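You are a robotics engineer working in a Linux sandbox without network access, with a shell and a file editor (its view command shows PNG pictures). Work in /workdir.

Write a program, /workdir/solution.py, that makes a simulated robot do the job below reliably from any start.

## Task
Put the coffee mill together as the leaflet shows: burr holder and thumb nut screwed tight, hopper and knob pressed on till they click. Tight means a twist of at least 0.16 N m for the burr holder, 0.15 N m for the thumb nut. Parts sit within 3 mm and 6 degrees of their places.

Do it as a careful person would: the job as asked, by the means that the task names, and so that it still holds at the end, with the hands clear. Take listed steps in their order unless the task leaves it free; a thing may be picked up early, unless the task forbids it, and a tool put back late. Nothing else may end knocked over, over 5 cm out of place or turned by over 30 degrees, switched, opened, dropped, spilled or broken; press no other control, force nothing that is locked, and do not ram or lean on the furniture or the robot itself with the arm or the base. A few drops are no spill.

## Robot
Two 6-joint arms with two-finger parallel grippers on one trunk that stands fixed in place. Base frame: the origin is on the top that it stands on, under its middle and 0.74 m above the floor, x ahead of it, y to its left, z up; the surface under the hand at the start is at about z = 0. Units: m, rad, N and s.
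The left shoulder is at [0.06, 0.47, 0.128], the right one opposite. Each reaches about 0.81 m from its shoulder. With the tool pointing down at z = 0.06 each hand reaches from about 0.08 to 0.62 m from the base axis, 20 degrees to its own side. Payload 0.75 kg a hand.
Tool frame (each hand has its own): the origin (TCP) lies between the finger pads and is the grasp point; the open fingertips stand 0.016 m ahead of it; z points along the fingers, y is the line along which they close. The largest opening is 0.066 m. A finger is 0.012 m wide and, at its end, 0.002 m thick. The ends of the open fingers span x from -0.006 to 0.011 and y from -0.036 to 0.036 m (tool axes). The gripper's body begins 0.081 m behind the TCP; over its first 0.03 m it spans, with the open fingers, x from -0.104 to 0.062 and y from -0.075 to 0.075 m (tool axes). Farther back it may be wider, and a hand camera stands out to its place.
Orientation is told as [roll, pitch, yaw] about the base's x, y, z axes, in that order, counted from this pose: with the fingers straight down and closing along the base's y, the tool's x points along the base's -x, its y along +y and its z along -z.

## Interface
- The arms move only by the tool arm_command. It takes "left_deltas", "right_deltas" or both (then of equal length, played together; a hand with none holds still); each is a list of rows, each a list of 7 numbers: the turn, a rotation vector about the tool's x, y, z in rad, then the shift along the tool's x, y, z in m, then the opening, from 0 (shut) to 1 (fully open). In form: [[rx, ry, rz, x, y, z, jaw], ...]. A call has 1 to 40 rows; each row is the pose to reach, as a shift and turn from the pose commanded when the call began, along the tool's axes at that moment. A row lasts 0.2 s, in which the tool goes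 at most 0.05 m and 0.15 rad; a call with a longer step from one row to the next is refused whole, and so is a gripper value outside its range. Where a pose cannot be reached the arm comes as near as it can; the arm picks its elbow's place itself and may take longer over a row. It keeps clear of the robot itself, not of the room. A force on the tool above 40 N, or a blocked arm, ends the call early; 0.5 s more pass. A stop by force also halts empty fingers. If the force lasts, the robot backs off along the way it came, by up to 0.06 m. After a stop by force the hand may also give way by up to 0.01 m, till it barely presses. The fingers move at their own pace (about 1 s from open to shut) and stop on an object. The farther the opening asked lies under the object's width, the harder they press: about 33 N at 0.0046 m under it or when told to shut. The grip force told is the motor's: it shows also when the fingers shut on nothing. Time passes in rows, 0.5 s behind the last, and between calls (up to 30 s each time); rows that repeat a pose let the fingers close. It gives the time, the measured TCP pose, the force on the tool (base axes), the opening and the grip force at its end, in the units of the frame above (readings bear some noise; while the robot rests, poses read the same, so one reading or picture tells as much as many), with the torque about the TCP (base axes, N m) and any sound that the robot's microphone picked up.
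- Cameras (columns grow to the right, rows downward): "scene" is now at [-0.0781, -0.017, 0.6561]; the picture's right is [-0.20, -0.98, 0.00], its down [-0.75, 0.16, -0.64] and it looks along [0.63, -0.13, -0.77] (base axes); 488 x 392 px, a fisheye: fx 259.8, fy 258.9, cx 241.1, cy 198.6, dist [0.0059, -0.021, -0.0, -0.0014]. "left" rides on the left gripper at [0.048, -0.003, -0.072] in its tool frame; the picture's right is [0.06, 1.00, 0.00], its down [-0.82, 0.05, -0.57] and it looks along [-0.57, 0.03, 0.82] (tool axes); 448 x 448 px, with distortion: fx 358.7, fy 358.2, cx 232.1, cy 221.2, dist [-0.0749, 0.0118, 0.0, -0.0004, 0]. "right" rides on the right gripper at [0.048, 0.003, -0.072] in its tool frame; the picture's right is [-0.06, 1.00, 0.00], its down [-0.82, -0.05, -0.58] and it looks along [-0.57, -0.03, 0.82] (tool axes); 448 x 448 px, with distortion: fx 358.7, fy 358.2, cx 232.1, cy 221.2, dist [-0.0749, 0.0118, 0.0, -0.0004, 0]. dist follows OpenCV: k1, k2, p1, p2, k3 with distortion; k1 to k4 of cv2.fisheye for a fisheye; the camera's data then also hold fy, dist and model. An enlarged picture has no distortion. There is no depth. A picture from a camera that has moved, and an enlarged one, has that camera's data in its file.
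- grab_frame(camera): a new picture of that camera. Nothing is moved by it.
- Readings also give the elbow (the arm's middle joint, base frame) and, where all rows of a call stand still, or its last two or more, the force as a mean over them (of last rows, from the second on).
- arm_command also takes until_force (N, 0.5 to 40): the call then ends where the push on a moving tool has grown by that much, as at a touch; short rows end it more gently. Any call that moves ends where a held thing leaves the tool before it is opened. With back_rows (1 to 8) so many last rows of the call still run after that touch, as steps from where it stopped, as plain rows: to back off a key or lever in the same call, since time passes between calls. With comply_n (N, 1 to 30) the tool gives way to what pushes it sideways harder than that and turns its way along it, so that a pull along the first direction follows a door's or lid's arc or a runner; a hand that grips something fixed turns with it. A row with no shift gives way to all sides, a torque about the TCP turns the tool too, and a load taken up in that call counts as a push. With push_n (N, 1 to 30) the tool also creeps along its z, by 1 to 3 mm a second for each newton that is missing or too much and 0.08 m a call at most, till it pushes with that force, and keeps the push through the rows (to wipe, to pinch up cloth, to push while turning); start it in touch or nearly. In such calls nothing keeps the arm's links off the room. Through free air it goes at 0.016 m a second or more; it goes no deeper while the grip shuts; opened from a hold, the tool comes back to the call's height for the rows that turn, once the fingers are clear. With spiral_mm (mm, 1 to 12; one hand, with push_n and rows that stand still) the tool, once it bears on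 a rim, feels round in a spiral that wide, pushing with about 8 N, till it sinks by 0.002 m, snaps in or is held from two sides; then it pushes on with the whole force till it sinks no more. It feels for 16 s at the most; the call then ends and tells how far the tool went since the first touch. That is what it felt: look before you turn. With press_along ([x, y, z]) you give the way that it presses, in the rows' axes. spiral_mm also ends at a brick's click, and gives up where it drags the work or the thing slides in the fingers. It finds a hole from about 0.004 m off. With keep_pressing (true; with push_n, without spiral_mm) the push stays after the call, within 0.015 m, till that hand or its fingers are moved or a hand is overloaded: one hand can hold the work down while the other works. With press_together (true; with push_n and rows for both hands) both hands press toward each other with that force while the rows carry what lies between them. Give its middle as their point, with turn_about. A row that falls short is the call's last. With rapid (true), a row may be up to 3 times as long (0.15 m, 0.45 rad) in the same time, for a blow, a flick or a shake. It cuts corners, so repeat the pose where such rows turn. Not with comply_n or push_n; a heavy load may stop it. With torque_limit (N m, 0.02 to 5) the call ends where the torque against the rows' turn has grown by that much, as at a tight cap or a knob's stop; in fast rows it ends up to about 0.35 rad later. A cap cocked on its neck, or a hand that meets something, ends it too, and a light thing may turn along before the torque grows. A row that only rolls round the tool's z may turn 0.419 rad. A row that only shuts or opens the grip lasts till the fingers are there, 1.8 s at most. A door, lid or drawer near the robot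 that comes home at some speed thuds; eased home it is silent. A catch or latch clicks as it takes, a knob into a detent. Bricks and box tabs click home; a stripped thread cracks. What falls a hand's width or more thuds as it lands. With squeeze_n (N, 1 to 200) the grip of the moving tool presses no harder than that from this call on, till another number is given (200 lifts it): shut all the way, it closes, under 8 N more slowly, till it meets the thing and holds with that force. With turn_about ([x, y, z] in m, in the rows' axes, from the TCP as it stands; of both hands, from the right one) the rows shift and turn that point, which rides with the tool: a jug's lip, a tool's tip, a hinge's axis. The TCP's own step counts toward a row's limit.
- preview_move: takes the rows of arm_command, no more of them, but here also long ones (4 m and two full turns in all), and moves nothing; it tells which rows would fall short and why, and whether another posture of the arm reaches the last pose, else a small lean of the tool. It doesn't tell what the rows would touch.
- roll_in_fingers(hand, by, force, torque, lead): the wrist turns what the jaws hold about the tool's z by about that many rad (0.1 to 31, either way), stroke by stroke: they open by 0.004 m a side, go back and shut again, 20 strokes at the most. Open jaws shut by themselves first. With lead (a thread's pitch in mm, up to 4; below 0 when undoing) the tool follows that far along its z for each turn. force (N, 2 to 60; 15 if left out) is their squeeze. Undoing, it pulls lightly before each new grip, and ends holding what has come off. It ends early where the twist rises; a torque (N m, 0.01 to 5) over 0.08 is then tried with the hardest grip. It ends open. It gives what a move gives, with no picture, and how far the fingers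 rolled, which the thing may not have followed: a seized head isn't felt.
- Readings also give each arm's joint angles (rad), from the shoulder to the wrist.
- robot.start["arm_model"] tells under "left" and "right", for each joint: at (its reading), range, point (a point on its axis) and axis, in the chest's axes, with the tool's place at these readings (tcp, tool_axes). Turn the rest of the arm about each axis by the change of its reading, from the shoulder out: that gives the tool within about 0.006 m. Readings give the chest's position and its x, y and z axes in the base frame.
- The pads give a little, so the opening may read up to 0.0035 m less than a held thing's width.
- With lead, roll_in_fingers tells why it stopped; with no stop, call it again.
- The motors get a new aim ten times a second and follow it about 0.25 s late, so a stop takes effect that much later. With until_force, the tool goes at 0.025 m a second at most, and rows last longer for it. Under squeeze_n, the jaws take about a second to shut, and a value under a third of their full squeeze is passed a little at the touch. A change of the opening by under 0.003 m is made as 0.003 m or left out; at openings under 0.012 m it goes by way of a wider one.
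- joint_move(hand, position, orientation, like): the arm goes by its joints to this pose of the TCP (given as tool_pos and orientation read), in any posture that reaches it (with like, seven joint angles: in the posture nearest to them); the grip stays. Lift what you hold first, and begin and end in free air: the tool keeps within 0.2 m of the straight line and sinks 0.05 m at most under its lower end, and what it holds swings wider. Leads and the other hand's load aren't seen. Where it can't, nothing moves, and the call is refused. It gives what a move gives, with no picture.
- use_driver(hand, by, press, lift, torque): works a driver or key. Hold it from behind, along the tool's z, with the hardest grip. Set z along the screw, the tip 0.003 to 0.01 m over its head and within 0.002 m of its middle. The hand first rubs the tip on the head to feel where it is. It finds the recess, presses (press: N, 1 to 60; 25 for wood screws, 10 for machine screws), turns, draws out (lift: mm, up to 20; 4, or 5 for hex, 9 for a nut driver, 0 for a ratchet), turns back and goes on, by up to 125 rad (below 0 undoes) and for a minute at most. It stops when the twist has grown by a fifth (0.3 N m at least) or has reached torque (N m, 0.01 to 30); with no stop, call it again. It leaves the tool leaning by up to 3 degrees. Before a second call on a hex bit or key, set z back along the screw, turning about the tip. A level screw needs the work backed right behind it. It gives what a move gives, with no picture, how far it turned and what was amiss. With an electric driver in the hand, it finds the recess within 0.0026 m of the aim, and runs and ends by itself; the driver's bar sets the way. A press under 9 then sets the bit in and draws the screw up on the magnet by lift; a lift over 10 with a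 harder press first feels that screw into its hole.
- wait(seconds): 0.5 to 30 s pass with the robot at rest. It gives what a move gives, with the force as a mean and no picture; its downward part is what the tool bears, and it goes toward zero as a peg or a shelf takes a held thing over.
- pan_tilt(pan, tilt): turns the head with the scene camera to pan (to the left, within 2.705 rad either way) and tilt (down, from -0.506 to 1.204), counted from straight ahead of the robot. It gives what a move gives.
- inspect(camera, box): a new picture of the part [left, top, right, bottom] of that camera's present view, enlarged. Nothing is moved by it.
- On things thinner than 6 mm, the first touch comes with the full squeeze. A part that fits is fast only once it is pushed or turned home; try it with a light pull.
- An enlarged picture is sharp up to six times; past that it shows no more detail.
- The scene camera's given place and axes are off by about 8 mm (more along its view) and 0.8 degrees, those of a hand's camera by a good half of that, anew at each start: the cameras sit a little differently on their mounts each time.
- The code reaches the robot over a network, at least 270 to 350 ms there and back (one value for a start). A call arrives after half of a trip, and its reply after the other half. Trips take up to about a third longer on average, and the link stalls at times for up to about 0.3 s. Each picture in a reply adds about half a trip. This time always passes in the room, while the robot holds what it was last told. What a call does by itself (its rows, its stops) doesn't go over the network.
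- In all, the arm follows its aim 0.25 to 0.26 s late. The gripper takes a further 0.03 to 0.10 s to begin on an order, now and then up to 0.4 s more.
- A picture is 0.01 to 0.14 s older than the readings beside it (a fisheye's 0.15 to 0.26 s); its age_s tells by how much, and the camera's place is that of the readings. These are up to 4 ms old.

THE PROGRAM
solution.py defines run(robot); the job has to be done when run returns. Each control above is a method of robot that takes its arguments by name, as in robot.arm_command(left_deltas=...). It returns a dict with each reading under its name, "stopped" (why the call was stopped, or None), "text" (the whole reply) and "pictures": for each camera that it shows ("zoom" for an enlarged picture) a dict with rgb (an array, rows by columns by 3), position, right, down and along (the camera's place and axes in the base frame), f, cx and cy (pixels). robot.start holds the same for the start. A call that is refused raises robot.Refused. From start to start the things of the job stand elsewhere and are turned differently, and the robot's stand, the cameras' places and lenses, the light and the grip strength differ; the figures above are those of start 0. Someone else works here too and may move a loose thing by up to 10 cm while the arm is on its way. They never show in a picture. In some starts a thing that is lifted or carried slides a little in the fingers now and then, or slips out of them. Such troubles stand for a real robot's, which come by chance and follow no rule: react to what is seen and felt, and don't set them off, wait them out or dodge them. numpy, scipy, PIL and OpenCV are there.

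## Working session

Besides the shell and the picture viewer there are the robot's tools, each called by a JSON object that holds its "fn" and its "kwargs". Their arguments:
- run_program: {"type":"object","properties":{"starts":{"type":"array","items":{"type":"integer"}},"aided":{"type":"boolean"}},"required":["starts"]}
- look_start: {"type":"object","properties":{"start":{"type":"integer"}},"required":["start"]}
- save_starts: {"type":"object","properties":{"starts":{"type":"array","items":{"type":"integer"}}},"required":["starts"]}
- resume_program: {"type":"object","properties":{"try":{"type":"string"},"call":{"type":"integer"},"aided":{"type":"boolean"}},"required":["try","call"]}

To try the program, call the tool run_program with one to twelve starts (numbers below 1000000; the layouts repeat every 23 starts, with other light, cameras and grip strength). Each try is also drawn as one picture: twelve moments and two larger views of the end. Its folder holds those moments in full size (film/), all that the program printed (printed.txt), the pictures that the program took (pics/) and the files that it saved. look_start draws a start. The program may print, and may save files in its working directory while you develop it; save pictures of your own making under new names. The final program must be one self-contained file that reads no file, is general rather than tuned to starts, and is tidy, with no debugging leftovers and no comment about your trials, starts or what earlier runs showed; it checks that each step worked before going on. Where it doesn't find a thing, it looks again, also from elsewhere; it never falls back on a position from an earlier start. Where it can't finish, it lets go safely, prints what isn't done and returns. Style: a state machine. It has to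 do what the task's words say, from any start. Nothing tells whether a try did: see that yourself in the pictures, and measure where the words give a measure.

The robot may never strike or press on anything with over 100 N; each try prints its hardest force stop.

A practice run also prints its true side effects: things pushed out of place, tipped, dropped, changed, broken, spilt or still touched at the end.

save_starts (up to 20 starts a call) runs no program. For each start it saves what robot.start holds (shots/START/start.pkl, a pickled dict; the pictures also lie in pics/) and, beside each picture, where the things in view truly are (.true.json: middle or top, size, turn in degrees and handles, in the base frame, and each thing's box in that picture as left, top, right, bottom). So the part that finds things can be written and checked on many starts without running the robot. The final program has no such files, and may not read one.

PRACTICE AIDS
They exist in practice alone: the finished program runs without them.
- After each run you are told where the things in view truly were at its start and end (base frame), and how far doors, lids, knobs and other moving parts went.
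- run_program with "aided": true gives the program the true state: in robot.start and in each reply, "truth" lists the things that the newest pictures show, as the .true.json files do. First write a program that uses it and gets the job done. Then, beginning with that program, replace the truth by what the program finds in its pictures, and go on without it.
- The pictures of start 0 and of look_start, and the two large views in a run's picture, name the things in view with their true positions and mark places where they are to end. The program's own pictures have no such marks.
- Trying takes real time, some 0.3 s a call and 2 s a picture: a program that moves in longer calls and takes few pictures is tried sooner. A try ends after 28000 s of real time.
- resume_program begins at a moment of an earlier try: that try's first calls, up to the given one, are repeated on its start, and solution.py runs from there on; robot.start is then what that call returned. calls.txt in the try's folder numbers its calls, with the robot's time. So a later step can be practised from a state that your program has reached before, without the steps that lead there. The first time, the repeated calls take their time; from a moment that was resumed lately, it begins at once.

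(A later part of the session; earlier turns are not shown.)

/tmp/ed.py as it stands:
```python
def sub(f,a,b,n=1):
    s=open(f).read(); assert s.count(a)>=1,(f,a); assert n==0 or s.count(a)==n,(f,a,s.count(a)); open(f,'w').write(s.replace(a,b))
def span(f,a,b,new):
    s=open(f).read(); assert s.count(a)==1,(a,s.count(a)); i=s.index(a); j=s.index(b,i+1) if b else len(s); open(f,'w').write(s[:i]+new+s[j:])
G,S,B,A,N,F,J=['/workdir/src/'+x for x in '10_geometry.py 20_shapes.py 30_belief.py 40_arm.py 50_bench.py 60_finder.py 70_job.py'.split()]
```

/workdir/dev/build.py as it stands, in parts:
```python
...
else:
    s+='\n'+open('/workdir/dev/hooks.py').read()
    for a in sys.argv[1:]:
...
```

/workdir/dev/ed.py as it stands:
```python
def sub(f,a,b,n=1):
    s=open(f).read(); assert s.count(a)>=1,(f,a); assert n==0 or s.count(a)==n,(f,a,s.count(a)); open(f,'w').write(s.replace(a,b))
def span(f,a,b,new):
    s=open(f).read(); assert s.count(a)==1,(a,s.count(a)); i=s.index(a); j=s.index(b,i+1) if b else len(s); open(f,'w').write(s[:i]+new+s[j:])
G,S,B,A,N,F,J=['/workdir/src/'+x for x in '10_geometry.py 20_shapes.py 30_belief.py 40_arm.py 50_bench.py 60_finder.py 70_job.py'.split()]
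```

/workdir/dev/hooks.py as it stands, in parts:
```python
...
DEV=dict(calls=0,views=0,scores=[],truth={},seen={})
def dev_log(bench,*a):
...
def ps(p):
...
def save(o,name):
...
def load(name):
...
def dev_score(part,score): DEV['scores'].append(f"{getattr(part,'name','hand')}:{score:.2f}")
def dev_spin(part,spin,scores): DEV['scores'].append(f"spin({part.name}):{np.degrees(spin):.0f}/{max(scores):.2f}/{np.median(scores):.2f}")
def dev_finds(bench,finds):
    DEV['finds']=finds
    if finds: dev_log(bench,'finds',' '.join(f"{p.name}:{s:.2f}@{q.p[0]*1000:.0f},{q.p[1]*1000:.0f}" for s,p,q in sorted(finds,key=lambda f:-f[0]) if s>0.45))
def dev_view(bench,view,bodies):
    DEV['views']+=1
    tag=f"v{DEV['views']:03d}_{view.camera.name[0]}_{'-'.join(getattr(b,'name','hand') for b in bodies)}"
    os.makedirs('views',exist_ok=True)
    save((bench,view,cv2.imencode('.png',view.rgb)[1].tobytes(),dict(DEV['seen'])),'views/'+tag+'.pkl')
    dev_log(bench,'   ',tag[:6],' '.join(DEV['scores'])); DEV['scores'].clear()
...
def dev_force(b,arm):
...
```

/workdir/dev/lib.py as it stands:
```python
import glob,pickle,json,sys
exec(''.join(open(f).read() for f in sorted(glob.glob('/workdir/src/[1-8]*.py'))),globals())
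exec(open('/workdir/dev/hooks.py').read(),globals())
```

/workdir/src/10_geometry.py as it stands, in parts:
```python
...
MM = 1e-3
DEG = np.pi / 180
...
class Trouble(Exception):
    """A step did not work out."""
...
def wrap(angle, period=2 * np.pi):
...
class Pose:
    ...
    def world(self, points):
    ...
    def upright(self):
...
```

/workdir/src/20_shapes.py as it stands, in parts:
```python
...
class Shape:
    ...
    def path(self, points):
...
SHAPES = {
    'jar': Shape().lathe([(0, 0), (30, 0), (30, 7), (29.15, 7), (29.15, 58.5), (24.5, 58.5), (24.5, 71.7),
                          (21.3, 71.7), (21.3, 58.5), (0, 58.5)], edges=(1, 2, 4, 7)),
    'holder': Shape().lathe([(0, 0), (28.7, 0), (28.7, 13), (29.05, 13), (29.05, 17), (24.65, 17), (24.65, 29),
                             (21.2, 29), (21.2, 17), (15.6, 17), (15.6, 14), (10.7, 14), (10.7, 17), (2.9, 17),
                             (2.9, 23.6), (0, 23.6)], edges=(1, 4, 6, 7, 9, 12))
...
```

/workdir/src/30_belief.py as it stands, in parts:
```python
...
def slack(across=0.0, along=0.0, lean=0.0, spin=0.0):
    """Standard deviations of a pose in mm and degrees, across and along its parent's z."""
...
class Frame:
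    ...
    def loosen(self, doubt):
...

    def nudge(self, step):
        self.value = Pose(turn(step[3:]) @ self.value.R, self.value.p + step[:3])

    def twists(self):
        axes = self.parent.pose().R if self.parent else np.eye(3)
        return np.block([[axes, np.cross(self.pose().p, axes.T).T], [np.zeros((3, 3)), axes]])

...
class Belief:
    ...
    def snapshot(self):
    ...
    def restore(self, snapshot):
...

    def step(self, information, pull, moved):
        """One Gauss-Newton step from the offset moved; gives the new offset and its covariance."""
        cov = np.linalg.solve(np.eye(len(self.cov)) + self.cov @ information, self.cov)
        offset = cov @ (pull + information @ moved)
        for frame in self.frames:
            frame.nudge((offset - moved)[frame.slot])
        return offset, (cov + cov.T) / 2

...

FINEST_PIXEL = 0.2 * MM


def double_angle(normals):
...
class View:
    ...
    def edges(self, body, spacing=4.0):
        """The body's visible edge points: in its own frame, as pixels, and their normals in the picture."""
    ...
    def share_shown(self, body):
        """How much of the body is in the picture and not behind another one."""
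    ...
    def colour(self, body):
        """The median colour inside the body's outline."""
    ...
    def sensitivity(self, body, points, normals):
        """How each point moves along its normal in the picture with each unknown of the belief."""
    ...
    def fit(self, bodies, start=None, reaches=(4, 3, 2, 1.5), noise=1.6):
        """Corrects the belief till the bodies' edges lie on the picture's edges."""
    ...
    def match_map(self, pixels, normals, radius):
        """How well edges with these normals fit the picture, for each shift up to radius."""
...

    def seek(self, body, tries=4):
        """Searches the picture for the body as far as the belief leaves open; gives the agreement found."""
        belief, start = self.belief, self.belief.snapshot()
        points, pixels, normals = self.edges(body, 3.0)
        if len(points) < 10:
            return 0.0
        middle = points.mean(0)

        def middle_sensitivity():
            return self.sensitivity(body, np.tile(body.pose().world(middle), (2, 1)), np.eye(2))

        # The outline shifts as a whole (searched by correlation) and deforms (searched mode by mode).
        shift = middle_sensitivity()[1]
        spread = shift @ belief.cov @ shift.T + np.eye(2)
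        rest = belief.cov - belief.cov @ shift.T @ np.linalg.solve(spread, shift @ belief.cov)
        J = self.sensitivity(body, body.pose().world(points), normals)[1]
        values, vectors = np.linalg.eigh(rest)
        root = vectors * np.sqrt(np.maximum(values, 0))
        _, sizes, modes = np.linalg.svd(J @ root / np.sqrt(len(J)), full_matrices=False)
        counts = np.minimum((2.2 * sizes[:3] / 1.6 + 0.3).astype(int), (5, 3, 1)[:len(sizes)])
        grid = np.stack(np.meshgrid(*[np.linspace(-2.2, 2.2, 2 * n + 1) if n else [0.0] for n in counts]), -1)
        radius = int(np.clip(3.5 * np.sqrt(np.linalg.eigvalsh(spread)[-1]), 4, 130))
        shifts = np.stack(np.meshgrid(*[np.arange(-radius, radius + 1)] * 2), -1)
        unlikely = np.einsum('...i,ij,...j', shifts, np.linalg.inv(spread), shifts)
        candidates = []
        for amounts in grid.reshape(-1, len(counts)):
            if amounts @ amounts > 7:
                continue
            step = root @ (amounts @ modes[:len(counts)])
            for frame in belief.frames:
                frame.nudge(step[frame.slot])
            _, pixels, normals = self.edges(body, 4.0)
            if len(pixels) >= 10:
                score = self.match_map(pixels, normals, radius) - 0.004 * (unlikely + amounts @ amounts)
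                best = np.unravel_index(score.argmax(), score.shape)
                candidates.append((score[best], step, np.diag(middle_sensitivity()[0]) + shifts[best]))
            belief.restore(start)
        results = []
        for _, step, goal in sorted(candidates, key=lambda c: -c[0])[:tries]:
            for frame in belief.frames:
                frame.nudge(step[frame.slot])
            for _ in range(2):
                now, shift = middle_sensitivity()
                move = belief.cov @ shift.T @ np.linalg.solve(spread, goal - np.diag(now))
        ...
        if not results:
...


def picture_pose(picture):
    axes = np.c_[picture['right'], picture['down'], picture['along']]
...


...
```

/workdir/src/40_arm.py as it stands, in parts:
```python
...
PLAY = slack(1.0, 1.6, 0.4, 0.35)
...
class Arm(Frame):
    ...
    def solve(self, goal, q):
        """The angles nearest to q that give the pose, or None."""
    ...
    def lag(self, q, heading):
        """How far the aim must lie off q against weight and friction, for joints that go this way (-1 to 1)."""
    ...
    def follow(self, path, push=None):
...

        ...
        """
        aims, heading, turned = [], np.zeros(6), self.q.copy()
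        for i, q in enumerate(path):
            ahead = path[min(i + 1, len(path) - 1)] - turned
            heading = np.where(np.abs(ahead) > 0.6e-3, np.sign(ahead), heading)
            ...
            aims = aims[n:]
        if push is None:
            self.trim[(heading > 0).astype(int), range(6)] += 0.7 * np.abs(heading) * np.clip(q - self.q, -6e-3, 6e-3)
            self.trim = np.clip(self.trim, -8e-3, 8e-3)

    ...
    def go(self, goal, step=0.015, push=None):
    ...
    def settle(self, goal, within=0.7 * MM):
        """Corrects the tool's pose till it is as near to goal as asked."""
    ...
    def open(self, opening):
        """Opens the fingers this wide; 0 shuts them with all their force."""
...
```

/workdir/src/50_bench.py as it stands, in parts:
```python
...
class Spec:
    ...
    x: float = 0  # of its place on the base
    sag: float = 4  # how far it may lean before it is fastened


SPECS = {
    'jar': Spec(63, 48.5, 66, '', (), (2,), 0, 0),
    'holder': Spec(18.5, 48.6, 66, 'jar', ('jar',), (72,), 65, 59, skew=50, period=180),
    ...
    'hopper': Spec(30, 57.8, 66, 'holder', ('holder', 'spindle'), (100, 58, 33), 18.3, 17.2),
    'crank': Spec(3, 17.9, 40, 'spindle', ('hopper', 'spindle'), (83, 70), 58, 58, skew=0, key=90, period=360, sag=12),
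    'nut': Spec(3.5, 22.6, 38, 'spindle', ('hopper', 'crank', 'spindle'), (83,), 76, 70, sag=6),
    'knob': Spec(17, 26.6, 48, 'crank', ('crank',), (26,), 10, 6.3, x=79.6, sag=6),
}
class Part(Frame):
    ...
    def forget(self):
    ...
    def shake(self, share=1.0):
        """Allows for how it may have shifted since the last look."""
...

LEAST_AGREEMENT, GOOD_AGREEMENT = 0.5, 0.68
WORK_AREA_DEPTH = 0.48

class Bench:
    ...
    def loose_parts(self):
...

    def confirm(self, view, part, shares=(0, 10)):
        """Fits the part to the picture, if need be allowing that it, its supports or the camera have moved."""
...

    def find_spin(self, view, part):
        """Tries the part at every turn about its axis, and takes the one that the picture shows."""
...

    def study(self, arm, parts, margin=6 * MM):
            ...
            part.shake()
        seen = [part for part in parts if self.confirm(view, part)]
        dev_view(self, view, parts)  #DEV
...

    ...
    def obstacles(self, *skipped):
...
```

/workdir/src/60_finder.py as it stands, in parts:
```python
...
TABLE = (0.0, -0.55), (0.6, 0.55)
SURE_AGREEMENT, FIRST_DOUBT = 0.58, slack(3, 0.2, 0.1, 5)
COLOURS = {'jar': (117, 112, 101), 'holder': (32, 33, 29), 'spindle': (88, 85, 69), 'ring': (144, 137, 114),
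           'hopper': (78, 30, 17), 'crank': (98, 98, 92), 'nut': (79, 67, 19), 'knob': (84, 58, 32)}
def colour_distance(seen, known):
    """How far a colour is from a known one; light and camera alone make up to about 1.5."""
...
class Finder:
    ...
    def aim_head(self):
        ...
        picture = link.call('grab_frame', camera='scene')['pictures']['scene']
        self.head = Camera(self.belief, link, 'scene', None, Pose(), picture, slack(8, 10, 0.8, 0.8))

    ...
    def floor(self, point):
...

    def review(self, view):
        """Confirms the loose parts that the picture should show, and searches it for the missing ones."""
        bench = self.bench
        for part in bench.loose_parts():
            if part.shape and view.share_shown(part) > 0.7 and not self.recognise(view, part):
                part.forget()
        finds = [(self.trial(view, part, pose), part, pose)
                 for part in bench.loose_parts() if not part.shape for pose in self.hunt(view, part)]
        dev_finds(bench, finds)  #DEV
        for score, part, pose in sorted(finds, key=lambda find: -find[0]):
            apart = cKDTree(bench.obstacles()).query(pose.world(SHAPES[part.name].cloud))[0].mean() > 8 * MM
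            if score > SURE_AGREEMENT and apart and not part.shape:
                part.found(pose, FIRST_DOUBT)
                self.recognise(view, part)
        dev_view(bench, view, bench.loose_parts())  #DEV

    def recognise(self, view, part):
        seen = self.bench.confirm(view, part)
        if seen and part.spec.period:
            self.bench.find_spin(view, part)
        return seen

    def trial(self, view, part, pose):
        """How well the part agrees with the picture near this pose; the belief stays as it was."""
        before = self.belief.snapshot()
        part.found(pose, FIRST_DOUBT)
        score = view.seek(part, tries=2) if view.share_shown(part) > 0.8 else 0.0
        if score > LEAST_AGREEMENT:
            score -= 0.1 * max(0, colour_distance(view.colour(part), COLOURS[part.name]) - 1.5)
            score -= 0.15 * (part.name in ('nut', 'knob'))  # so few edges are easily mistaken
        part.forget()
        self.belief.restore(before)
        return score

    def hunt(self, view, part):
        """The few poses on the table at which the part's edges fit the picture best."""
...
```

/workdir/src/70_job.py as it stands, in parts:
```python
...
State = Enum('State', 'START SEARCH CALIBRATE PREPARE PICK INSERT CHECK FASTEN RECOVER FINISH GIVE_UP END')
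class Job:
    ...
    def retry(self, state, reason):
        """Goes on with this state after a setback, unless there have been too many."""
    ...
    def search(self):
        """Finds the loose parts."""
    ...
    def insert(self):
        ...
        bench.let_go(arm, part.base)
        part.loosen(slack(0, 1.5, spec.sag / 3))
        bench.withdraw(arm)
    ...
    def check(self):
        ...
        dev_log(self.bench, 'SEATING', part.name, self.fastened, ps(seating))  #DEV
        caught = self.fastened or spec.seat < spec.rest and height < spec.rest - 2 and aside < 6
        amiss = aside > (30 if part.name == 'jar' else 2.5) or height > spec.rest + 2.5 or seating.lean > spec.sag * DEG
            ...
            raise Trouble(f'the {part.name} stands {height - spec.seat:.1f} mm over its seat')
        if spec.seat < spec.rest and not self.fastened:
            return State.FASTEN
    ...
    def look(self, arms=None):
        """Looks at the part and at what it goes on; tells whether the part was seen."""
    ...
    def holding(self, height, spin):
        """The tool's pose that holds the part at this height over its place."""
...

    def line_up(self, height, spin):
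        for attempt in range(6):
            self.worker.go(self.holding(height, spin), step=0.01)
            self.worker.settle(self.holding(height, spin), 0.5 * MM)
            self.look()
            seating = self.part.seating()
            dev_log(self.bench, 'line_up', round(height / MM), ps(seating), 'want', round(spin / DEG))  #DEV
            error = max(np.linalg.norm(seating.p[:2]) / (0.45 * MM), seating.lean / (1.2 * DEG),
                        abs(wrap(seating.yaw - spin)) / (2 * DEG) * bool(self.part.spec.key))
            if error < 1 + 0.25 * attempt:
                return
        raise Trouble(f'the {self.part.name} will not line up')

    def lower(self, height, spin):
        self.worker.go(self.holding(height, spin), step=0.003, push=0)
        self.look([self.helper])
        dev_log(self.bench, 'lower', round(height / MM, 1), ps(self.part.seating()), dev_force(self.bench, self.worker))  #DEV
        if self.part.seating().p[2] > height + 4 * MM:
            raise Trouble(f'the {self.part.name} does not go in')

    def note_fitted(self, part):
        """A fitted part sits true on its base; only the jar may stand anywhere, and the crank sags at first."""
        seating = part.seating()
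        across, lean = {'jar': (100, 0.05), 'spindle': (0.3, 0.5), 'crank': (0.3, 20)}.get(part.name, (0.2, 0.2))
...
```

View /tmp/m.png

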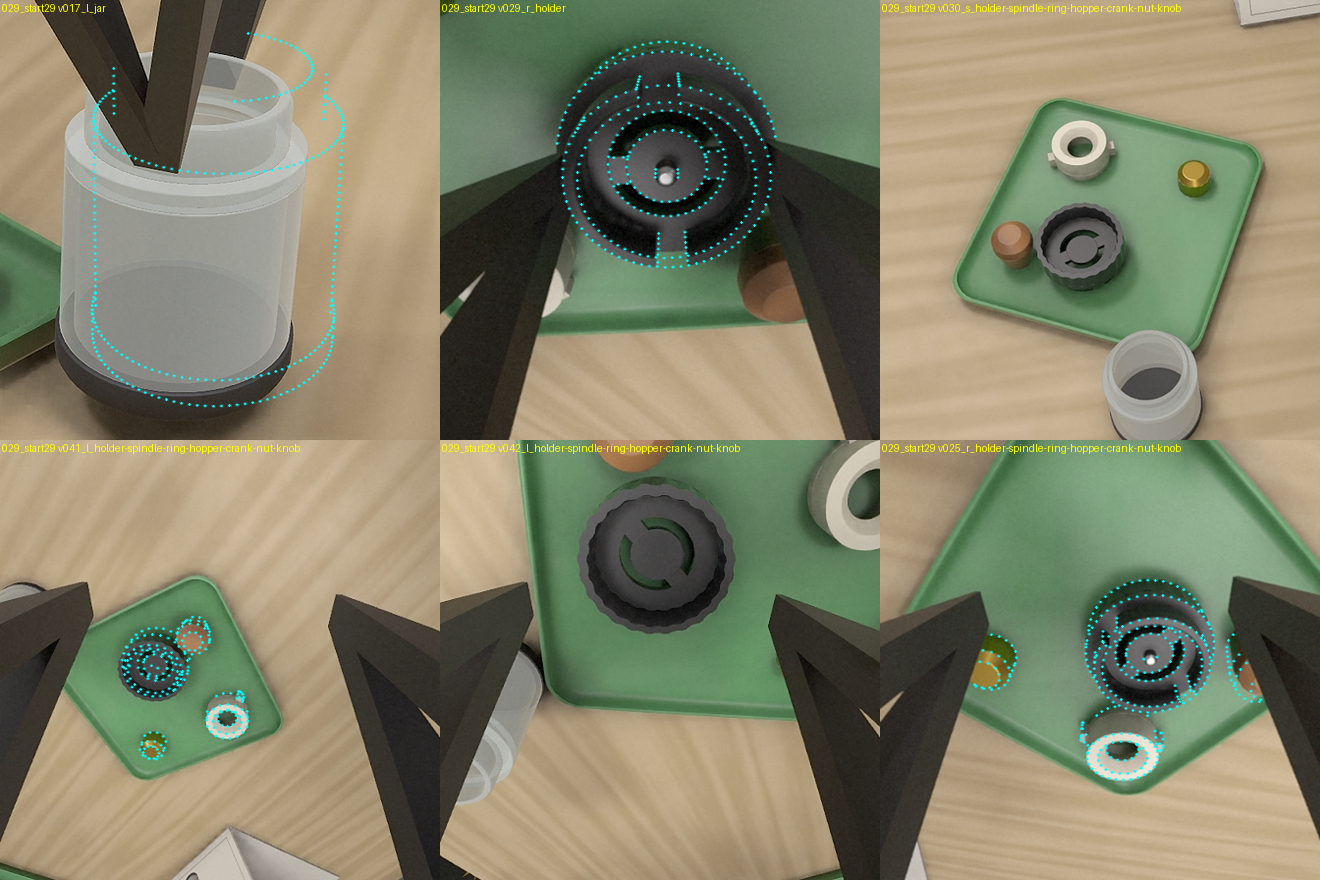

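```bash
cd /workdir; for d in runs/029*; do echo $d $(grep STATE $d/log.txt | tail -1) $(ls $d/views | wc -l); done; python3 - <<'E'
import re,glob,collections,numpy as np
D=collections.defaultdict(list)
for d in glob.glob('/workdir/runs/029*'):
    if d[-2:] in('27','29'): continue
    st=None
    for l in open(d+'/log.txt'):
        m=re.search(r'STATE (\w+) (\S+) (\w+)',l)
        if m: st=m.groups(); continue
        m=re.search(r' v\d+_(\w) (.*)',l)
        if m and st[0] in('PICK','INSERT','CHECK','FASTEN','PREPARE','FINISH'):
            sc=collections.defaultdict(list)
            for t in m.group(2).split():
                k,v=t.split(':')
                if not k.startswith('spin'): sc[k].append(float(v))
            for k,v in sc.items():
                if st[0]=='PICK' and k!=st[1]: continue
                D[(st[1],st[0],'W' if m.group(1)==st[2][0] else 'H',k)].append((v[0],max(v)))
order='jar holder spindle ring hopper crank nut knob -'.split()
for k in sorted(D,key=lambda k:(order.index(k[0]),k[1:])):
    a=np.array(D[k]); print(' '.join(k).ljust(28),len(a),'first',np.percentile(a[:,0],[10,50,90]).round(2),'best',np.percentile(a[:,1],[10,50]).round(2),'gain>.08:',int((a[:,1]>a[:,0]+.08).sum()))
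E
```

```text
runs/029_start23 [640 1424.8] STATE FINISH - left cpu 304 226
runs/029_start24 [612 1326.7] STATE FINISH - left cpu 246 211
runs/029_start25 [627 1384.1] STATE FINISH - left cpu 309 221
runs/029_start26 [703 1526.2] STATE FINISH - left cpu 395 237
runs/029_start27 [ 71 193.1] STATE GIVE_UP jar right cpu 66 41
runs/029_start28 [633 1376.0] STATE FINISH - left cpu 237 206
runs/029_start29 [137 354.9] STATE GIVE_UP holder left cpu 104 69
runs/029_start30 [715 1482.9] STATE FINISH - left cpu 293 245
runs/029_start32 [614 1310.7] STATE FINISH - left cpu 260 204
runs/029_start33 [644 1396.6] STATE FINISH - left cpu 262 216
runs/029_start34 [543 1274.8] STATE GIVE_UP nut left cpu 347 195
runs/029_start45 [562 1251.4] STATE GIVE_UP nut right cpu 404 212
jar CHECK H jar              10 first [0.28 0.82 0.89] best [0.31 0.82] gain>.08: 2
jar CHECK W jar              10 first [0.75 0.84 0.9 ] best [0.75 0.84] gain>.08: 0
jar INSERT H jar             58 first [0.24 0.68 0.87] best [0.33 0.68] gain>.08: 12
jar INSERT W jar             38 first [0.46 0.82 0.89] best [0.5  0.82] gain>.08: 4
jar PICK W jar               43 first [0.6  0.85 0.9 ] best [0.68 0.86] gain>.08: 6
holder CHECK H holder        20 first [0.67 0.72 0.77] best [0.7  0.72] gain>.08: 1
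holder CHECK H jar           20 first [0.73 0.84 0.92] best [0.75 0.84] gain>.08: 1
holder CHECK W holder        20 first [0.62 0.68 0.74] best [0.7  0.73] gain>.08: 6
holder CHECK W jar           20 first [0.67 0.74 0.78] best [0.68 0.74] gain>.08: 0
holder FASTEN H holder       11 first [0.7  0.77 0.8 ] best [0.7  0.77] gain>.08: 0
holder FASTEN H jar          11 first [0.82 0.86 0.91] best [0.82 0.86] gain>.08: 0
holder FASTEN W holder       35 first [0.69 0.73 0.77] best [0.7  0.73] gain>.08: 0
holder FASTEN W jar          11 first [0.65 0.71 0.78] best [0.66 0.71] gain>.08: 0
holder INSERT H holder       50 first [0.63 0.7  0.73] best [0.69 0.72] gain>.08: 6
holder INSERT H jar          50 first [0.68 0.85 0.92] best [0.78 0.86] gain>.08: 4
holder INSERT W holder       30 first [0.67 0.7  0.74] best [0.69 0.72] gain>.08: 3
holder INSERT W jar          30 first [0.66 0.79 0.86] best [0.72 0.8 ] gain>.08: 3
holder PICK W holder         40 first [0.69 0.74 0.77] best [0.7  0.74] gain>.08: 1
spindle CHECK H holder       10 first [0.73 0.76 0.82] best [0.73 0.76] gain>.08: 0
spindle CHECK W holder       10 first [0.7  0.77 0.8 ] best [0.71 0.77] gain>.08: 0
spindle INSERT H holder      69 first [0.69 0.75 0.84] best [0.7  0.76] gain>.08: 3
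spindle INSERT W holder      39 first [0.65 0.73 0.78] best [0.69 0.74] gain>.08: 3
ring CHECK H holder          10 first [0.74 0.78 0.81] best [0.74 0.78] gain>.08: 0
ring CHECK H ring            10 first [0.9  0.94 0.95] best [0.9  0.94] gain>.08: 0
ring CHECK W holder          10 first [0.71 0.82 0.83] best [0.71 0.82] gain>.08: 0
ring CHECK W ring            10 first [0.95 0.98 0.99] best [0.95 0.98] gain>.08: 0
ring INSERT H holder         106 first [0.7  0.78 0.86] best [0.7  0.78] gain>.08: 2
ring INSERT H ring           106 first [0.72 0.82 0.91] best [0.73 0.83] gain>.08: 4
ring INSERT W holder         59 first [0.71 0.77 0.8 ] best [0.71 0.77] gain>.08: 1
ring INSERT W ring           59 first [0.87 0.91 0.95] best [0.87 0.91] gain>.08: 0
ring PICK W ring             41 first [0.92 0.96 0.99] best [0.92 0.96] gain>.08: 0
hopper CHECK H holder        20 first [0.65 0.76 0.84] best [0.69 0.76] gain>.08: 2
hopper CHECK H hopper        20 first [0.76 0.84 0.89] best [0.76 0.84] gain>.08: 0
hopper CHECK W holder        20 first [0.51 0.66 0.7 ] best [0.55 0.66] gain>.08: 1
hopper CHECK W hopper        20 first [0.86 0.92 0.95] best [0.86 0.92] gain>.08: 0
hopper FASTEN H holder       10 first [0.7  0.78 0.84] best [0.72 0.78] gain>.08: 0
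hopper FASTEN H hopper       10 first [0.75 0.84 0.88] best [0.75 0.84] gain>.08: 0
hopper FASTEN W holder       10 first [0.55 0.64 0.7 ] best [0.55 0.66] gain>.08: 0
hopper FASTEN W hopper       10 first [0.82 0.92 0.96] best [0.82 0.92] gain>.08: 0
hopper INSERT H holder       148 first [0.69 0.77 0.84] best [0.69 0.77] gain>.08: 5
hopper INSERT H hopper       148 first [0.74 0.83 0.91] best [0.74 0.83] gain>.08: 4
hopper INSERT W holder       88 first [0.59 0.72 0.8 ] best [0.65 0.73] gain>.08: 7
hopper INSERT W hopper       88 first [0.85 0.89 0.96] best [0.85 0.89] gain>.08: 0
hopper PICK W hopper         42 first [0.89 0.94 0.97] best [0.89 0.94] gain>.08: 0
crank CHECK H crank          10 first [0.34 0.51 0.68] best [0.34 0.51] gain>.08: 1
crank CHECK H hopper         10 first [0.76 0.8  0.88] best [0.76 0.8 ] gain>.08: 0
crank CHECK W crank          10 first [0.49 0.81 0.88] best [0.79 0.82] gain>.08: 2
crank CHECK W hopper         10 first [0.88 0.92 0.96] best [0.88 0.92] gain>.08: 0
crank INSERT H crank         91 first [0.82 0.9  0.93] best [0.82 0.9 ] gain>.08: 1
crank INSERT H hopper        91 first [0.75 0.88 0.92] best [0.75 0.88] gain>.08: 0
crank INSERT W crank         51 first [0.85 0.92 0.97] best [0.85 0.92] gain>.08: 0
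crank INSERT W hopper        51 first [0.88 0.93 0.96] best [0.88 0.93] gain>.08: 0
crank PICK W crank           36 first [0.88 0.94 0.98] best [0.88 0.94] gain>.08: 0
nut CHECK H crank            23 first [0.31 0.6  0.78] best [0.41 0.69] gain>.08: 9
nut CHECK H hopper           23 first [0.4  0.86 0.94] best [0.81 0.86] gain>.08: 4
nut CHECK H nut              23 first [0.56 0.92 0.96] best [0.78 0.92] gain>.08: 3
nut CHECK W crank            23 first [0.54 0.82 0.93] best [0.7  0.84] gain>.08: 2
nut CHECK W hopper           23 first [0.83 0.93 0.97] best [0.83 0.93] gain>.08: 0
nut CHECK W nut              23 first [0.69 0.84 0.91] best [0.72 0.86] gain>.08: 2
nut FASTEN H crank           96 first [0.42 0.72 0.83] best [0.42 0.74] gain>.08: 11
nut FASTEN H hopper          96 first [0.82 0.98 1.  ] best [0.87 0.98] gain>.08: 2
nut FASTEN H nut             64 first [0.43 0.86 0.94] best [0.62 0.86] gain>.08: 9
nut FASTEN W crank           64 first [0.62 0.76 0.92] best [0.7  0.77] gain>.08: 6
nut FASTEN W hopper          64 first [0.85 0.89 0.94] best [0.85 0.89] gain>.08: 0
nut FASTEN W nut             87 first [0.71 0.82 0.89] best [0.72 0.82] gain>.08: 4
nut INSERT H crank           105 first [0.19 0.64 0.79] best [0.21 0.72] gain>.08: 12
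nut INSERT H hopper          105 first [0.36 0.82 0.91] best [0.6  0.84] gain>.08: 20
nut INSERT H nut             105 first [0.81 0.93 0.97] best [0.82 0.93] gain>.08: 3
nut INSERT W crank           75 first [0.17 0.78 0.92] best [0.2  0.78] gain>.08: 4
nut INSERT W hopper          75 first [0.31 0.89 0.94] best [0.52 0.9 ] gain>.08: 18
nut INSERT W nut             75 first [0.74 0.84 0.92] best [0.76 0.84] gain>.08: 5
nut PICK W nut               46 first [0.76 0.85 0.9 ] best [0.76 0.85] gain>.08: 0
nut PREPARE H crank          32 first [0.81 0.9  0.94] best [0.81 0.9 ] gain>.08: 1
nut PREPARE H hopper         10 first [0.86 0.91 0.96] best [0.86 0.91] gain>.08: 0
nut PREPARE W crank          14 first [0.58 0.67 0.86] best [0.72 0.8 ] gain>.08: 6
nut PREPARE W hopper         10 first [0.81 0.89 0.93] best [0.85 0.89] gain>.08: 1
knob CHECK H crank           16 first [0.74 0.84 0.88] best [0.74 0.84] gain>.08: 0
knob CHECK H knob            16 first [0.82 0.87 0.92] best [0.82 0.87] gain>.08: 0
knob CHECK W crank           16 first [0.78 0.88 0.9 ] best [0.78 0.88] gain>.08: 0
knob CHECK W knob            16 first [0.82 0.84 0.88] best [0.82 0.84] gain>.08: 0
knob FASTEN H crank          24 first [0.74 0.82 0.93] best [0.74 0.82] gain>.08: 0
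knob FASTEN H knob           24 first [0.83 0.88 0.93] best [0.83 0.88] gain>.08: 1
knob INSERT H crank          53 first [0.81 0.87 0.92] best [0.81 0.87] gain>.08: 0
knob INSERT H knob           53 first [0.9  0.93 0.97] best [0.9  0.93] gain>.08: 0
knob INSERT W crank          21 first [0.82 0.88 0.93] best [0.82 0.88] gain>.08: 0
knob INSERT W knob           21 first [0.82 0.87 0.9 ] best [0.82 0.87] gain>.08: 0
knob PICK W knob             35 first [0.79 0.83 0.87] best [0.79 0.83] gain>.08: 0
knob PREPARE H crank         8 first [0.83 0.88 0.92] best [0.83 0.88] gain>.08: 0
knob PREPARE H hopper        8 first [0.62 0.86 0.94] best [0.81 0.86] gain>.08: 2
knob PREPARE H nut           3 first [0.78 0.78 0.8 ] best [0.78 0.78] gain>.08: 0
knob PREPARE W crank         8 first [0.8  0.84 0.87] best [0.8  0.84] gain>.08: 0
knob PREPARE W hopper        8 first [0.85 0.94 0.97] best [0.85 0.94] gain>.08: 0
knob PREPARE W nut           16 first [0.78 0.83 0.92] best [0.78 0.83] gain>.08: 0
- FINISH H crank             8 first [0.83 0.9  0.95] best [0.83 0.9 ] gain>.08: 0
- FINISH H holder            8 first [0.7  0.75 0.82] best [0.73 0.76] gain>.08: 1
- FINISH H hopper            8 first [0.87 0.91 0.94] best [0.87 0.91] gain>.08: 0
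- FINISH H jar               8 first [0.53 0.58 0.72] best [0.73 0.84] gain>.08: 5
- FINISH H knob              8 first [0.79 0.84 0.88] best [0.79 0.84] gain>.08: 0
- FINISH H nut               8 first [0.86 0.93 0.96] best [0.86 0.93] gain>.08: 0
- FINISH W crank             8 first [0.79 0.92 0.96] best [0.79 0.92] gain>.08: 0
- FINISH W holder            8 first [0.54 0.76 0.88] best [0.74 0.86] gain>.08: 2
- FINISH W hopper            8 first [0.76 0.8  0.88] best [0.76 0.8 ] gain>.08: 0
- FINISH W jar               8 first [0.32 0.5  0.62] best [0.76 0.82] gain>.08: 8
- FINISH W knob              8 first [0.69 0.82 0.86] best [0.78 0.84] gain>.08: 1
- FINISH W nut               8 first [0.9  0.94 0.98] best [0.9  0.94] gain>.08: 0
```

```bash
cd /workdir; grep -h TROUBLE runs/029*/log.txt | cut -c1-120; for s in 30 33 25; do echo == $s; dev/l 029_start$s ' v[0-9]+_|travel' 190 | grep -B7 -A1 'TROUBLE'; done
```

```text
[407  873.6] TROUBLE the nut does not go in
[459  969.6] TROUBLE the nut will not line up
[501 1085.5] TROUBLE the right camera does not show the crank
[ 20   49.8] TROUBLE the left camera shows none of the parts
[ 55  139.4] TROUBLE not in its place any more: jar
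[ 63  167.5] TROUBLE not in its place any more: jar
[ 71  193.1] TROUBLE not in its place any more: jar
[522 1141.9] TROUBLE the nut stands 2.4 mm over its seat
[ 72  199.3] TROUBLE the holder has left the right hand
[ 94  251.6] TROUBLE not in its place any more: holder
[114  300.6] TROUBLE not in its place any more: holder
[137  354.9] TROUBLE the holder is not under the left hand
[ 44  126.3] TROUBLE the jar is not under the right hand
[248  554.6] TROUBLE the ring does not go in
[221  490.7] TROUBLE the ring does not go in
[451  974.4] TROUBLE the nut is not on its thread
[457  989.4] TROUBLE the nut does not sit right
[508 1144.4] TROUBLE the nut does not go in
[543 1274.8] TROUBLE the right camera does not show the crank
[459  930.9] TROUBLE the nut does not sit right
[503 1065.3] TROUBLE the nut will not line up
[542 1187.9] TROUBLE the nut does not go in
[562 1251.4] TROUBLE the nut does not go in
== 30
[ 16 12.4] finds 
[ 17 12.4] finds jar:0.48@233,416
[ 19 48.2] finds 
[ 21 53.3] finds jar:0.79@303,-94
[ 22 59.1] STATE CALIBRATE jar left cpu 33
[ 38 112.0] STATE PREPARE jar left cpu 39
[ 39 116.5] STATE PICK jar right cpu 39
[ 44 126.3] TROUBLE the jar is not under the right hand
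[ 44 126.3] STATE RECOVER jar right cpu 43
--
[228 519.0] line_up 103 [0.2, -0.4, 104.4] lean [-0.2, 0.1] yaw 0.4 want 0
[230 523.7] lower 97.0 [0.4, 0.2, 92.8] lean [0.8, -0.2] yaw -0.3 F [1.0, -2.1, -0.1] T [0.03, 0.06, -0.02]
[236 533.0] line_up 32 [-1.5, 1.5, 30.8] lean [-2.7, -2.2] yaw 1.1 want 0
[242 543.9] line_up 32 [0.4, -0.3, 33.3] lean [-0.1, 0.0] yaw 0.2 want 0
[244 548.5] lower 26.8 [0.3, -0.0, 23.9] lean [-0.0, -0.1] yaw -0.3 F [-0.2, 2.3, -2.9] T [-0.07, 0.04, 0.0]
[246 551.5] lower 21.7 [-0.1, -0.5, 21.8] lean [0.0, -0.1] yaw -0.3 F [-0.8, 4.5, -2.5] T [-0.12, -0.02, 0.01]
[248 554.6] lower 16.5 [1.7, -0.3, 20.8] lean [-0.4, 0.0] yaw -0.3 F [-0.6, 6.4, -2.3] T [-0.1, -0.02, 0.0]
[248 554.6] TROUBLE the ring does not go in
[248 554.6] STATE RECOVER ring left cpu 141
== 33
[197 447.1] line_up 103 [0.3, 0.2, 102.5] lean [0.0, -0.1] yaw 179.7 want 180
[199 451.6] lower 97.0 [1.3, -0.9, 95.2] lean [-0.3, 0.3] yaw 179.8 F [-1.3, 3.4, -2.1] T [-0.02, -0.05, 0.02]
[205 461.4] line_up 32 [-1.0, -0.9, 32.3] lean [0.1, 0.1] yaw -179.0 want 180
[211 471.5] line_up 32 [0.2, 0.6, 31.7] lean [0.3, 0.0] yaw 179.0 want 180
[217 481.2] line_up 32 [-0.1, -0.4, 31.6] lean [0.0, 0.0] yaw 179.7 want 180
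[219 485.9] lower 26.8 [-1.5, 1.7, 29.5] lean [0.5, 0.1] yaw -166.2 F [0.0, -3.0, 3.7] T [0.08, -0.05, 0.02]
[221 490.7] lower 21.7 [-3.0, 1.2, 27.1] lean [6.2, 2.9] yaw -176.2 F [-0.4, 2.4, 0.1] T [-0.11, -0.02, -0.01]
[221 490.7] TROUBLE the ring does not go in
[221 490.7] STATE RECOVER ring left cpu 105
== 25
[384 820.2] width nut 0.0227 28.5
[385 820.2] STATE INSERT nut left cpu 187
[393 836.5] line_up 86 [-0.4, 12.4, 85.7] lean [-0.4, 0.5] yaw 60.6 want 60
[397 844.3] line_up 86 [-3.4, -0.1, 86.5] lean [0.0, 0.7] yaw 59.4 want 60
[403 859.0] line_up 86 [0.0, 0.1, 82.8] lean [0.3, -1.0] yaw 60.8 want 60
[405 866.0] lower 80.8 [1.6, -0.6, 81.8] lean [0.9, -0.5] yaw 59.2 F [-0.3, 2.6, -0.9] T [-0.13, -0.02, -0.04]
[407 873.6] lower 75.5 [2.0, -0.9, 81.7] lean [-0.6, 0.4] yaw 59.4 F [0.2, -4.5, 5.9] T [0.21, 0.02, 0.01]
[407 873.6] TROUBLE the nut does not go in
[407 873.6] STATE RECOVER nut left cpu 211
```

```bash
cd /workdir; cp -r src src_029; cat > /tmp/e.py <<'E'
exec(open('/workdir/dev/ed.py').read())
# --- belief: nudge helper, seek
sub(B,'''        offset = cov @ (pull + information @ moved)
        for frame in self.frames:
            frame.nudge((offset - moved)[frame.slot])
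        return''','''        offset = cov @ (pull + information @ moved)
        self.nudge(offset - moved)
        return''')
sub(B,'''    def step(self, information, pull, moved):''','''    def nudge(self, step):
        for frame in self.frames:
            if step[frame.slot].any():
                frame.nudge(step[frame.slot])

    def step(self, information, pull, moved):''')
span(B,'    def seek(self, body, tries=4):','def picture_pose','''    def seek(self, body, tries=4):
        """Searches the picture for the body as far as the belief leaves open; gives the agreement found."""
        belief, start = self.belief, self.belief.snapshot()
        points, _, normals = self.edges(body, 3.0)
        if len(points) < 10:
            return 0.0

        def middle():
            pixels, J = self.sensitivity(body, np.tile(body.pose().world(points.mean(0)), (2, 1)), np.eye(2))
            return pixels[0], J

        # The outline deforms (tried mode by mode) and shifts as a whole (searched by correlation).
        values, vectors = np.linalg.eigh(belief.cov)
        root, shift = vectors * np.sqrt(np.maximum(values, 0)), middle()[1]
        deformation = self.sensitivity(body, body.pose().world(points), normals)[1] - normals @ shift
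        _, sizes, modes = np.linalg.svd(deformation @ root / np.sqrt(len(points)), full_matrices=False)
        counts, modes = np.minimum((1.4 * sizes[:3] + 0.3).astype(int), (12, 3, 1)), modes[:3] @ root.T
        rest = belief.cov - modes.T * (1 - 1 / np.maximum(counts, 1) ** 2) @ modes
        spread = shift @ rest @ shift.T + np.eye(2)
        radius = int(np.clip(3.5 * np.sqrt(np.linalg.eigvalsh(spread)[-1]), 4, 140))
        shifts = np.stack(np.meshgrid(*[np.arange(-radius, radius + 1)] * 2), -1)
        unlikely, candidates = (shifts @ np.linalg.inv(spread) * shifts).sum(-1), []
        for amounts in map(np.array, product(*(np.linspace(-2.4, 2.4, 2 * n + 1) if n else [0.0] for n in counts))):
            if amounts @ amounts < 8:
                belief.nudge(amounts @ modes)
                _, pixels, normals = self.edges(body, 4.0)
                if len(pixels) >= 10:
                    score = self.match_map(pixels, normals, radius) - 0.004 * (unlikely + amounts @ amounts)
                    best = np.unravel_index(score.argmax(), score.shape)
                    candidates.append((score[best], amounts @ modes, shifts[best]))
                belief.restore(start)
        agreement, found = 0.0, start
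        for _, step, offset in sorted(candidates, key=lambda candidate: -candidate[0])[:tries]:
            belief.nudge(step)
            goal = middle()[0] + offset
            for _ in range(2):
                now, shift = middle()
                move = rest @ shift.T @ np.linalg.solve(spread, goal - now)
                belief.nudge(move)
                step = step + move
            self.fit([body], start=step)
            agreement, found = max((agreement, found), (self.agreement(body), belief.snapshot()), key=lambda r: r[0])
            belief.restore(start)
            if agreement > PLAIN_AGREEMENT:
                break
        belief.restore(found)
        return agreement


''')
sub(B,'FINEST_PIXEL = 0.2 * MM\n','FINEST_PIXEL = 0.2 * MM\nLEAST_AGREEMENT, GOOD_AGREEMENT, PLAIN_AGREEMENT = 0.5, 0.68, 0.86\n')
sub(N,'LEAST_AGREEMENT, GOOD_AGREEMENT = 0.5, 0.68\n','')
span(N,'    def confirm(self, view, part, shares','    def find_spin','''    def fit_all(self, view, parts):
        """Fits the parts to the picture, the plainly seen ones first; gives the agreement of each."""
        waiting = list(parts)
        for needed in (GOOD_AGREEMENT, LEAST_AGREEMENT)[len(parts) < 2:]:
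            for part in list(waiting):
                before = self.belief.snapshot()
                if view.seek(part) > needed:
                    waiting.remove(part)
                else:
                    self.belief.restore(before)
        return np.array([0.0 if part in waiting else view.agreement(part) for part in parts])

    def confirm(self, view, parts):
        """Gives those of the parts that the picture shows, if need be allowing that they or the camera have moved."""
        dev_before(self)  #DEV
        before, weights = self.belief.snapshot(), np.sqrt([len(view.edges(part)[0]) for part in parts])
        scores = self.fit_all(view, parts)
        dev_scores(parts, scores, weights)  #DEV
        if np.any((scores < GOOD_AGREEMENT) & (weights > 4)):
            narrow = self.belief.snapshot()
            self.belief.restore(before)
            for part in self.parts.values():
                if part.fitted or part in parts:
                    part.shake(10)
            if view.camera.parent:
                view.camera.parent.loosen(1.5 * PLAY)
            wide = self.fit_all(view, parts)
            gain = weights @ (np.maximum(wide, LEAST_AGREEMENT) - np.maximum(scores, LEAST_AGREEMENT)) / weights.sum()
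            dev_scores(parts, wide, weights, gain)  #DEV
            if gain > 0.04:
                scores = wide
            else:
                self.belief.restore(narrow)
        return [part for part, score in zip(parts, scores) if score > LEAST_AGREEMENT]

''')
sub(N,'seen = [part for part in parts if self.confirm(view, part)]','seen = self.confirm(view, parts)')
# --- finder
sub(F,"SURE_AGREEMENT, FIRST_DOUBT = 0.58, slack(3, 0.2, 0.1, 5)","SURE_AGREEMENT = 0.58")
sub(F,"slack(8, 10, 0.8, 0.8)","slack(10, 12, 0.9, 0.9)")
span(F,'    def review(self, view):','    def hunt','''    def review(self, view):
        """Confirms the loose parts that the picture should show, and searches it for the missing ones."""
        bench = self.bench
        shown = [part for part in bench.loose_parts() if part.shape and view.share_shown(part) > 0.7]
        seen = bench.confirm(view, shown)
        for part in set(shown) - set(seen):
            part.forget()
        finds = [(*self.trial(view, part, pose), part)
                 for part in bench.loose_parts() if not part.shape for pose in self.hunt(view, part)]
        dev_finds(bench, finds)  #DEV
        for score, pose, part in sorted(finds, key=lambda find: -find[0]):
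            apart = cKDTree(bench.obstacles()).query(pose.world(SHAPES[part.name].cloud))[0].mean() > 8 * MM
            if score > SURE_AGREEMENT and apart and not part.shape:
                part.found(pose, slack(100, 0.2, 0.1, 5))
                view.fit([part])
                seen.append(part)
        for part in seen:
            if part.spec.period:
                bench.find_spin(view, part)
        dev_view(bench, view, bench.loose_parts())  #DEV

    def trial(self, view, part, pose):
        """How well the part agrees with the picture near this pose, and where; the belief stays as it was."""
        before = self.belief.snapshot()
        self.belief.cov *= 0
        part.found(pose, slack(4, 1, 0.3, 5))
        score, pose = view.seek(part, tries=2) if view.share_shown(part) > 0.8 else 0.0, part.pose().upright()
        if score > LEAST_AGREEMENT:
            score -= 0.1 * max(0, colour_distance(view.colour(part), COLOURS[part.name]) - 1.5)
            score -= 0.15 * (part.name in ('nut', 'knob'))  # so few edges are easily mistaken
        part.forget()
        self.belief.restore(before)
        return score, Pose(pose.R, (*pose.p[:2], self.floor(pose.p)))

''')
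# --- job
span(J,"        caught = self.fastened or","        if spec.seat < spec.rest and not self.fastened","""        amiss = aside > spec.stray or height > spec.rest + 3.5 or seating.lean > spec.sag * DEG
        if amiss and not self.fastened:
            return self.retry(State.PREPARE, f'the {part.name} does not sit right')
        if self.fastened and height > spec.seat + 2.5:
            self.fastened = False
            raise Trouble(f'the {part.name} stands {height - spec.seat:.1f} mm over its seat')
""")
sub(J,"part.loosen(slack(0, 1.5, spec.sag / 3))","part.loosen(slack(0, 1.5, 6 if part.name == 'crank' else 1.5))")
span(J,"    def line_up(self","    def note_fitted","""    def line_up(self, height, spin):
        for attempt in range(7):
            self.worker.go(self.holding(height, spin), step=0.01)
            self.worker.settle(self.holding(height, spin), 0.5 * MM)
            self.look()
            seating = self.part.seating()
            dev_log(self.bench, 'line_up', round(height / MM), ps(seating), 'want', round(spin / DEG))  #DEV
            error = max(np.linalg.norm(seating.p[:2]) / (0.45 * MM), abs(seating.p[2] - height) / (1.5 * MM),
                        seating.lean / (1.2 * DEG), abs(wrap(seating.yaw - spin)) / (2 * DEG) * bool(self.part.spec.key))
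            if error < 1 + 0.25 * attempt:
                return
        raise Trouble(f'the {self.part.name} will not line up')

    def lower(self, height, spin):
        for push in (0, 2):
            self.worker.go(self.holding(height, spin), step=0.003, push=push)
            self.look([self.helper])
            dev_log(self.bench, 'lower', round(height / MM, 1), ps(self.part.seating()), dev_force(self.bench, self.worker))  #DEV
            if self.part.seating().p[2] < height + 3.5 * MM:
                return
        raise Trouble(f'the {self.part.name} does not go in')

""")
sub(N,"    sag: float = 4  # how far it may lean before it is fastened\n","    stray: float = 4  # put on, it lies no farther than this from its place\n    sag: float = 5  # and leans no more than this\n")
sub(N,"(2,), 0, 0),","(2,), 0, 0, stray=30),")
sub(N,"76, 70, sag=6),","76, 70, stray=7, sag=15),")
sub(N,"x=79.6, sag=6),","x=79.6, sag=10),")
sub(N,"period=360, sag=12)","period=360, sag=14)")
sub(A,"""        if push is None:
            self.trim[""","""        dev_follow(self, path, heading, push)  #DEV
        if push is None:
            self.trim[""")
sub(A,"        aims, heading, turned = [], np.zeros(6), self.q.copy()\n","        aims, heading, turned = [], np.zeros(6), self.q.copy()\n        DEV['q0'] = self.q.copy(), self.aim  #DEV\n")
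H='/workdir/dev/hooks.py'
sub(H,"def dev_spin(","""def dev_before(bench): DEV['before']=bench.belief.snapshot()
def dev_scores(parts,scores,weights,gain=None):
    DEV['scores'].append(('' if gain is None else '| ')+' '.join(f"{p.name}:{s:.2f}"+(f"/{w*w:.0f}" if gain is None and (s<0.68) else '') for p,s,w in zip(parts,scores,weights))+('' if gain is None else f" gain {gain:.2f}"+('!' if gain>0.04 else '')))
def dev_follow(arm,path,heading,push):
    with open('follow.pkl','ab') as f: pickle.dump(dict(call=DEV['calls'],t=arm.link.reply['t'],side=arm.side,q0=DEV['q0'][0],aim0=arm.solve(DEV['q0'][1],DEV['q0'][0]),path=np.array(path),heading=heading,push=push,q=arm.q,trim=arm.trim.copy(),lag=arm.lag(path[-1],heading),mid=arm.lag(path[-1],0),load=arm.load and arm.load.name,reply={k:v for k,v in arm.link.reply.items() if k.startswith(arm.side)}),f)
def dev_spin(""")
sub(H,"for s,p,q in sorted(finds","for s,q,p in sorted(finds")
sub(H,"    save((bench,view,cv2","    view.before=DEV.pop('before',None)\n    save((bench,view,cv2")
E
python3 /tmp/e.py; cat dev/t_find.py; cat dev/t_rev.py
```

```text
"""t_find.py glob : run review from scratch on saved views"""
exec(open('/workdir/dev/lib.py').read())
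dev_view=lambda *a:None; dev_log=lambda *a:None
for f in [x for g in sys.argv[1:] for x in sorted(glob.glob(g))]:
    b,v=load_view(f); fi=Finder(b); fi.floor=lambda p: 0.004 if abs(p[1]-T.get('jar',{'centre':[0,9]})['centre'][1])>0.04 else 0
    T=v.truth; old={p.name:p.pose() for p in b.loose_parts() if p.shape}
    for p in b.loose_parts(): p.forget()
    t0=time.time(); DEV['scores'].clear(); fi.review(v); out=[]; wrong=0
    for p in b.loose_parts():
        if p.shape:
            if p.name in old:
                e=np.linalg.norm(p.pose().p-old[p.name].p)*1000
                ey=f"/{np.degrees(wrap(p.pose().yaw-truth_pose(T[p.name]).yaw,p.spec.period*DEG)):.0f}d" if p.spec.period and p.name in T else ''
            else: e,ey=999,''
            out.append(f"{p.name}:{max(s for s,q,_ in DEV['finds'] if q is p):.2f} {e:.0f}mm{ey}")
        elif p.name in old:
            p.found(old[p.name],slack()); sh=v.share_shown(p); p.forget()
            if sh>0.8: out.append(f"MISS {p.name} {max([s for s,q,_ in DEV['finds'] if q is p],default=0):.2f}")
    fp=max([(s,q.name) for s,q,pose in DEV['finds'] if q.name not in old or np.linalg.norm(pose.p-old[q.name].p)>0.015],default=(0,''))
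    print(f.split('/')[1],os.path.basename(f)[:6],f'{time.time()-t0:.0f}s',' | '.join(out),f'  FP {fp[0]:.2f} {fp[1]}',flush=True)
"""confirm scores of known loose parts in hover views"""
exec(open('/workdir/dev/lib.py').read())
for d in sorted(glob.glob(sys.argv[1])):
  L=open(d+'/log.txt').read().split('\n')
  for i,l in enumerate(L):
    if 'STATE PICK' in l:
        tag=[x for x in L[i:i+8] if ' v' in x and '_' in x]
        if not tag: continue
        n=tag[0].split(' v')[1][:3]; f=glob.glob(f'{d}/views/v{n}_*')[0]; b,v=load_view(f); out=[]
        for p in b.loose_parts():
            if p.shape and v.share_shown(p)>0.5:
                sh=v.share_shown(p); out.append(f"{p.name} {sh:.1f} {v.seek(p):.2f} c{colour_distance(v.colour(p),COLOURS[p.name]):.1f}")
        print(d[-7:],n,l.split('PICK')[1].split()[0],'|',' | '.join(out))
```

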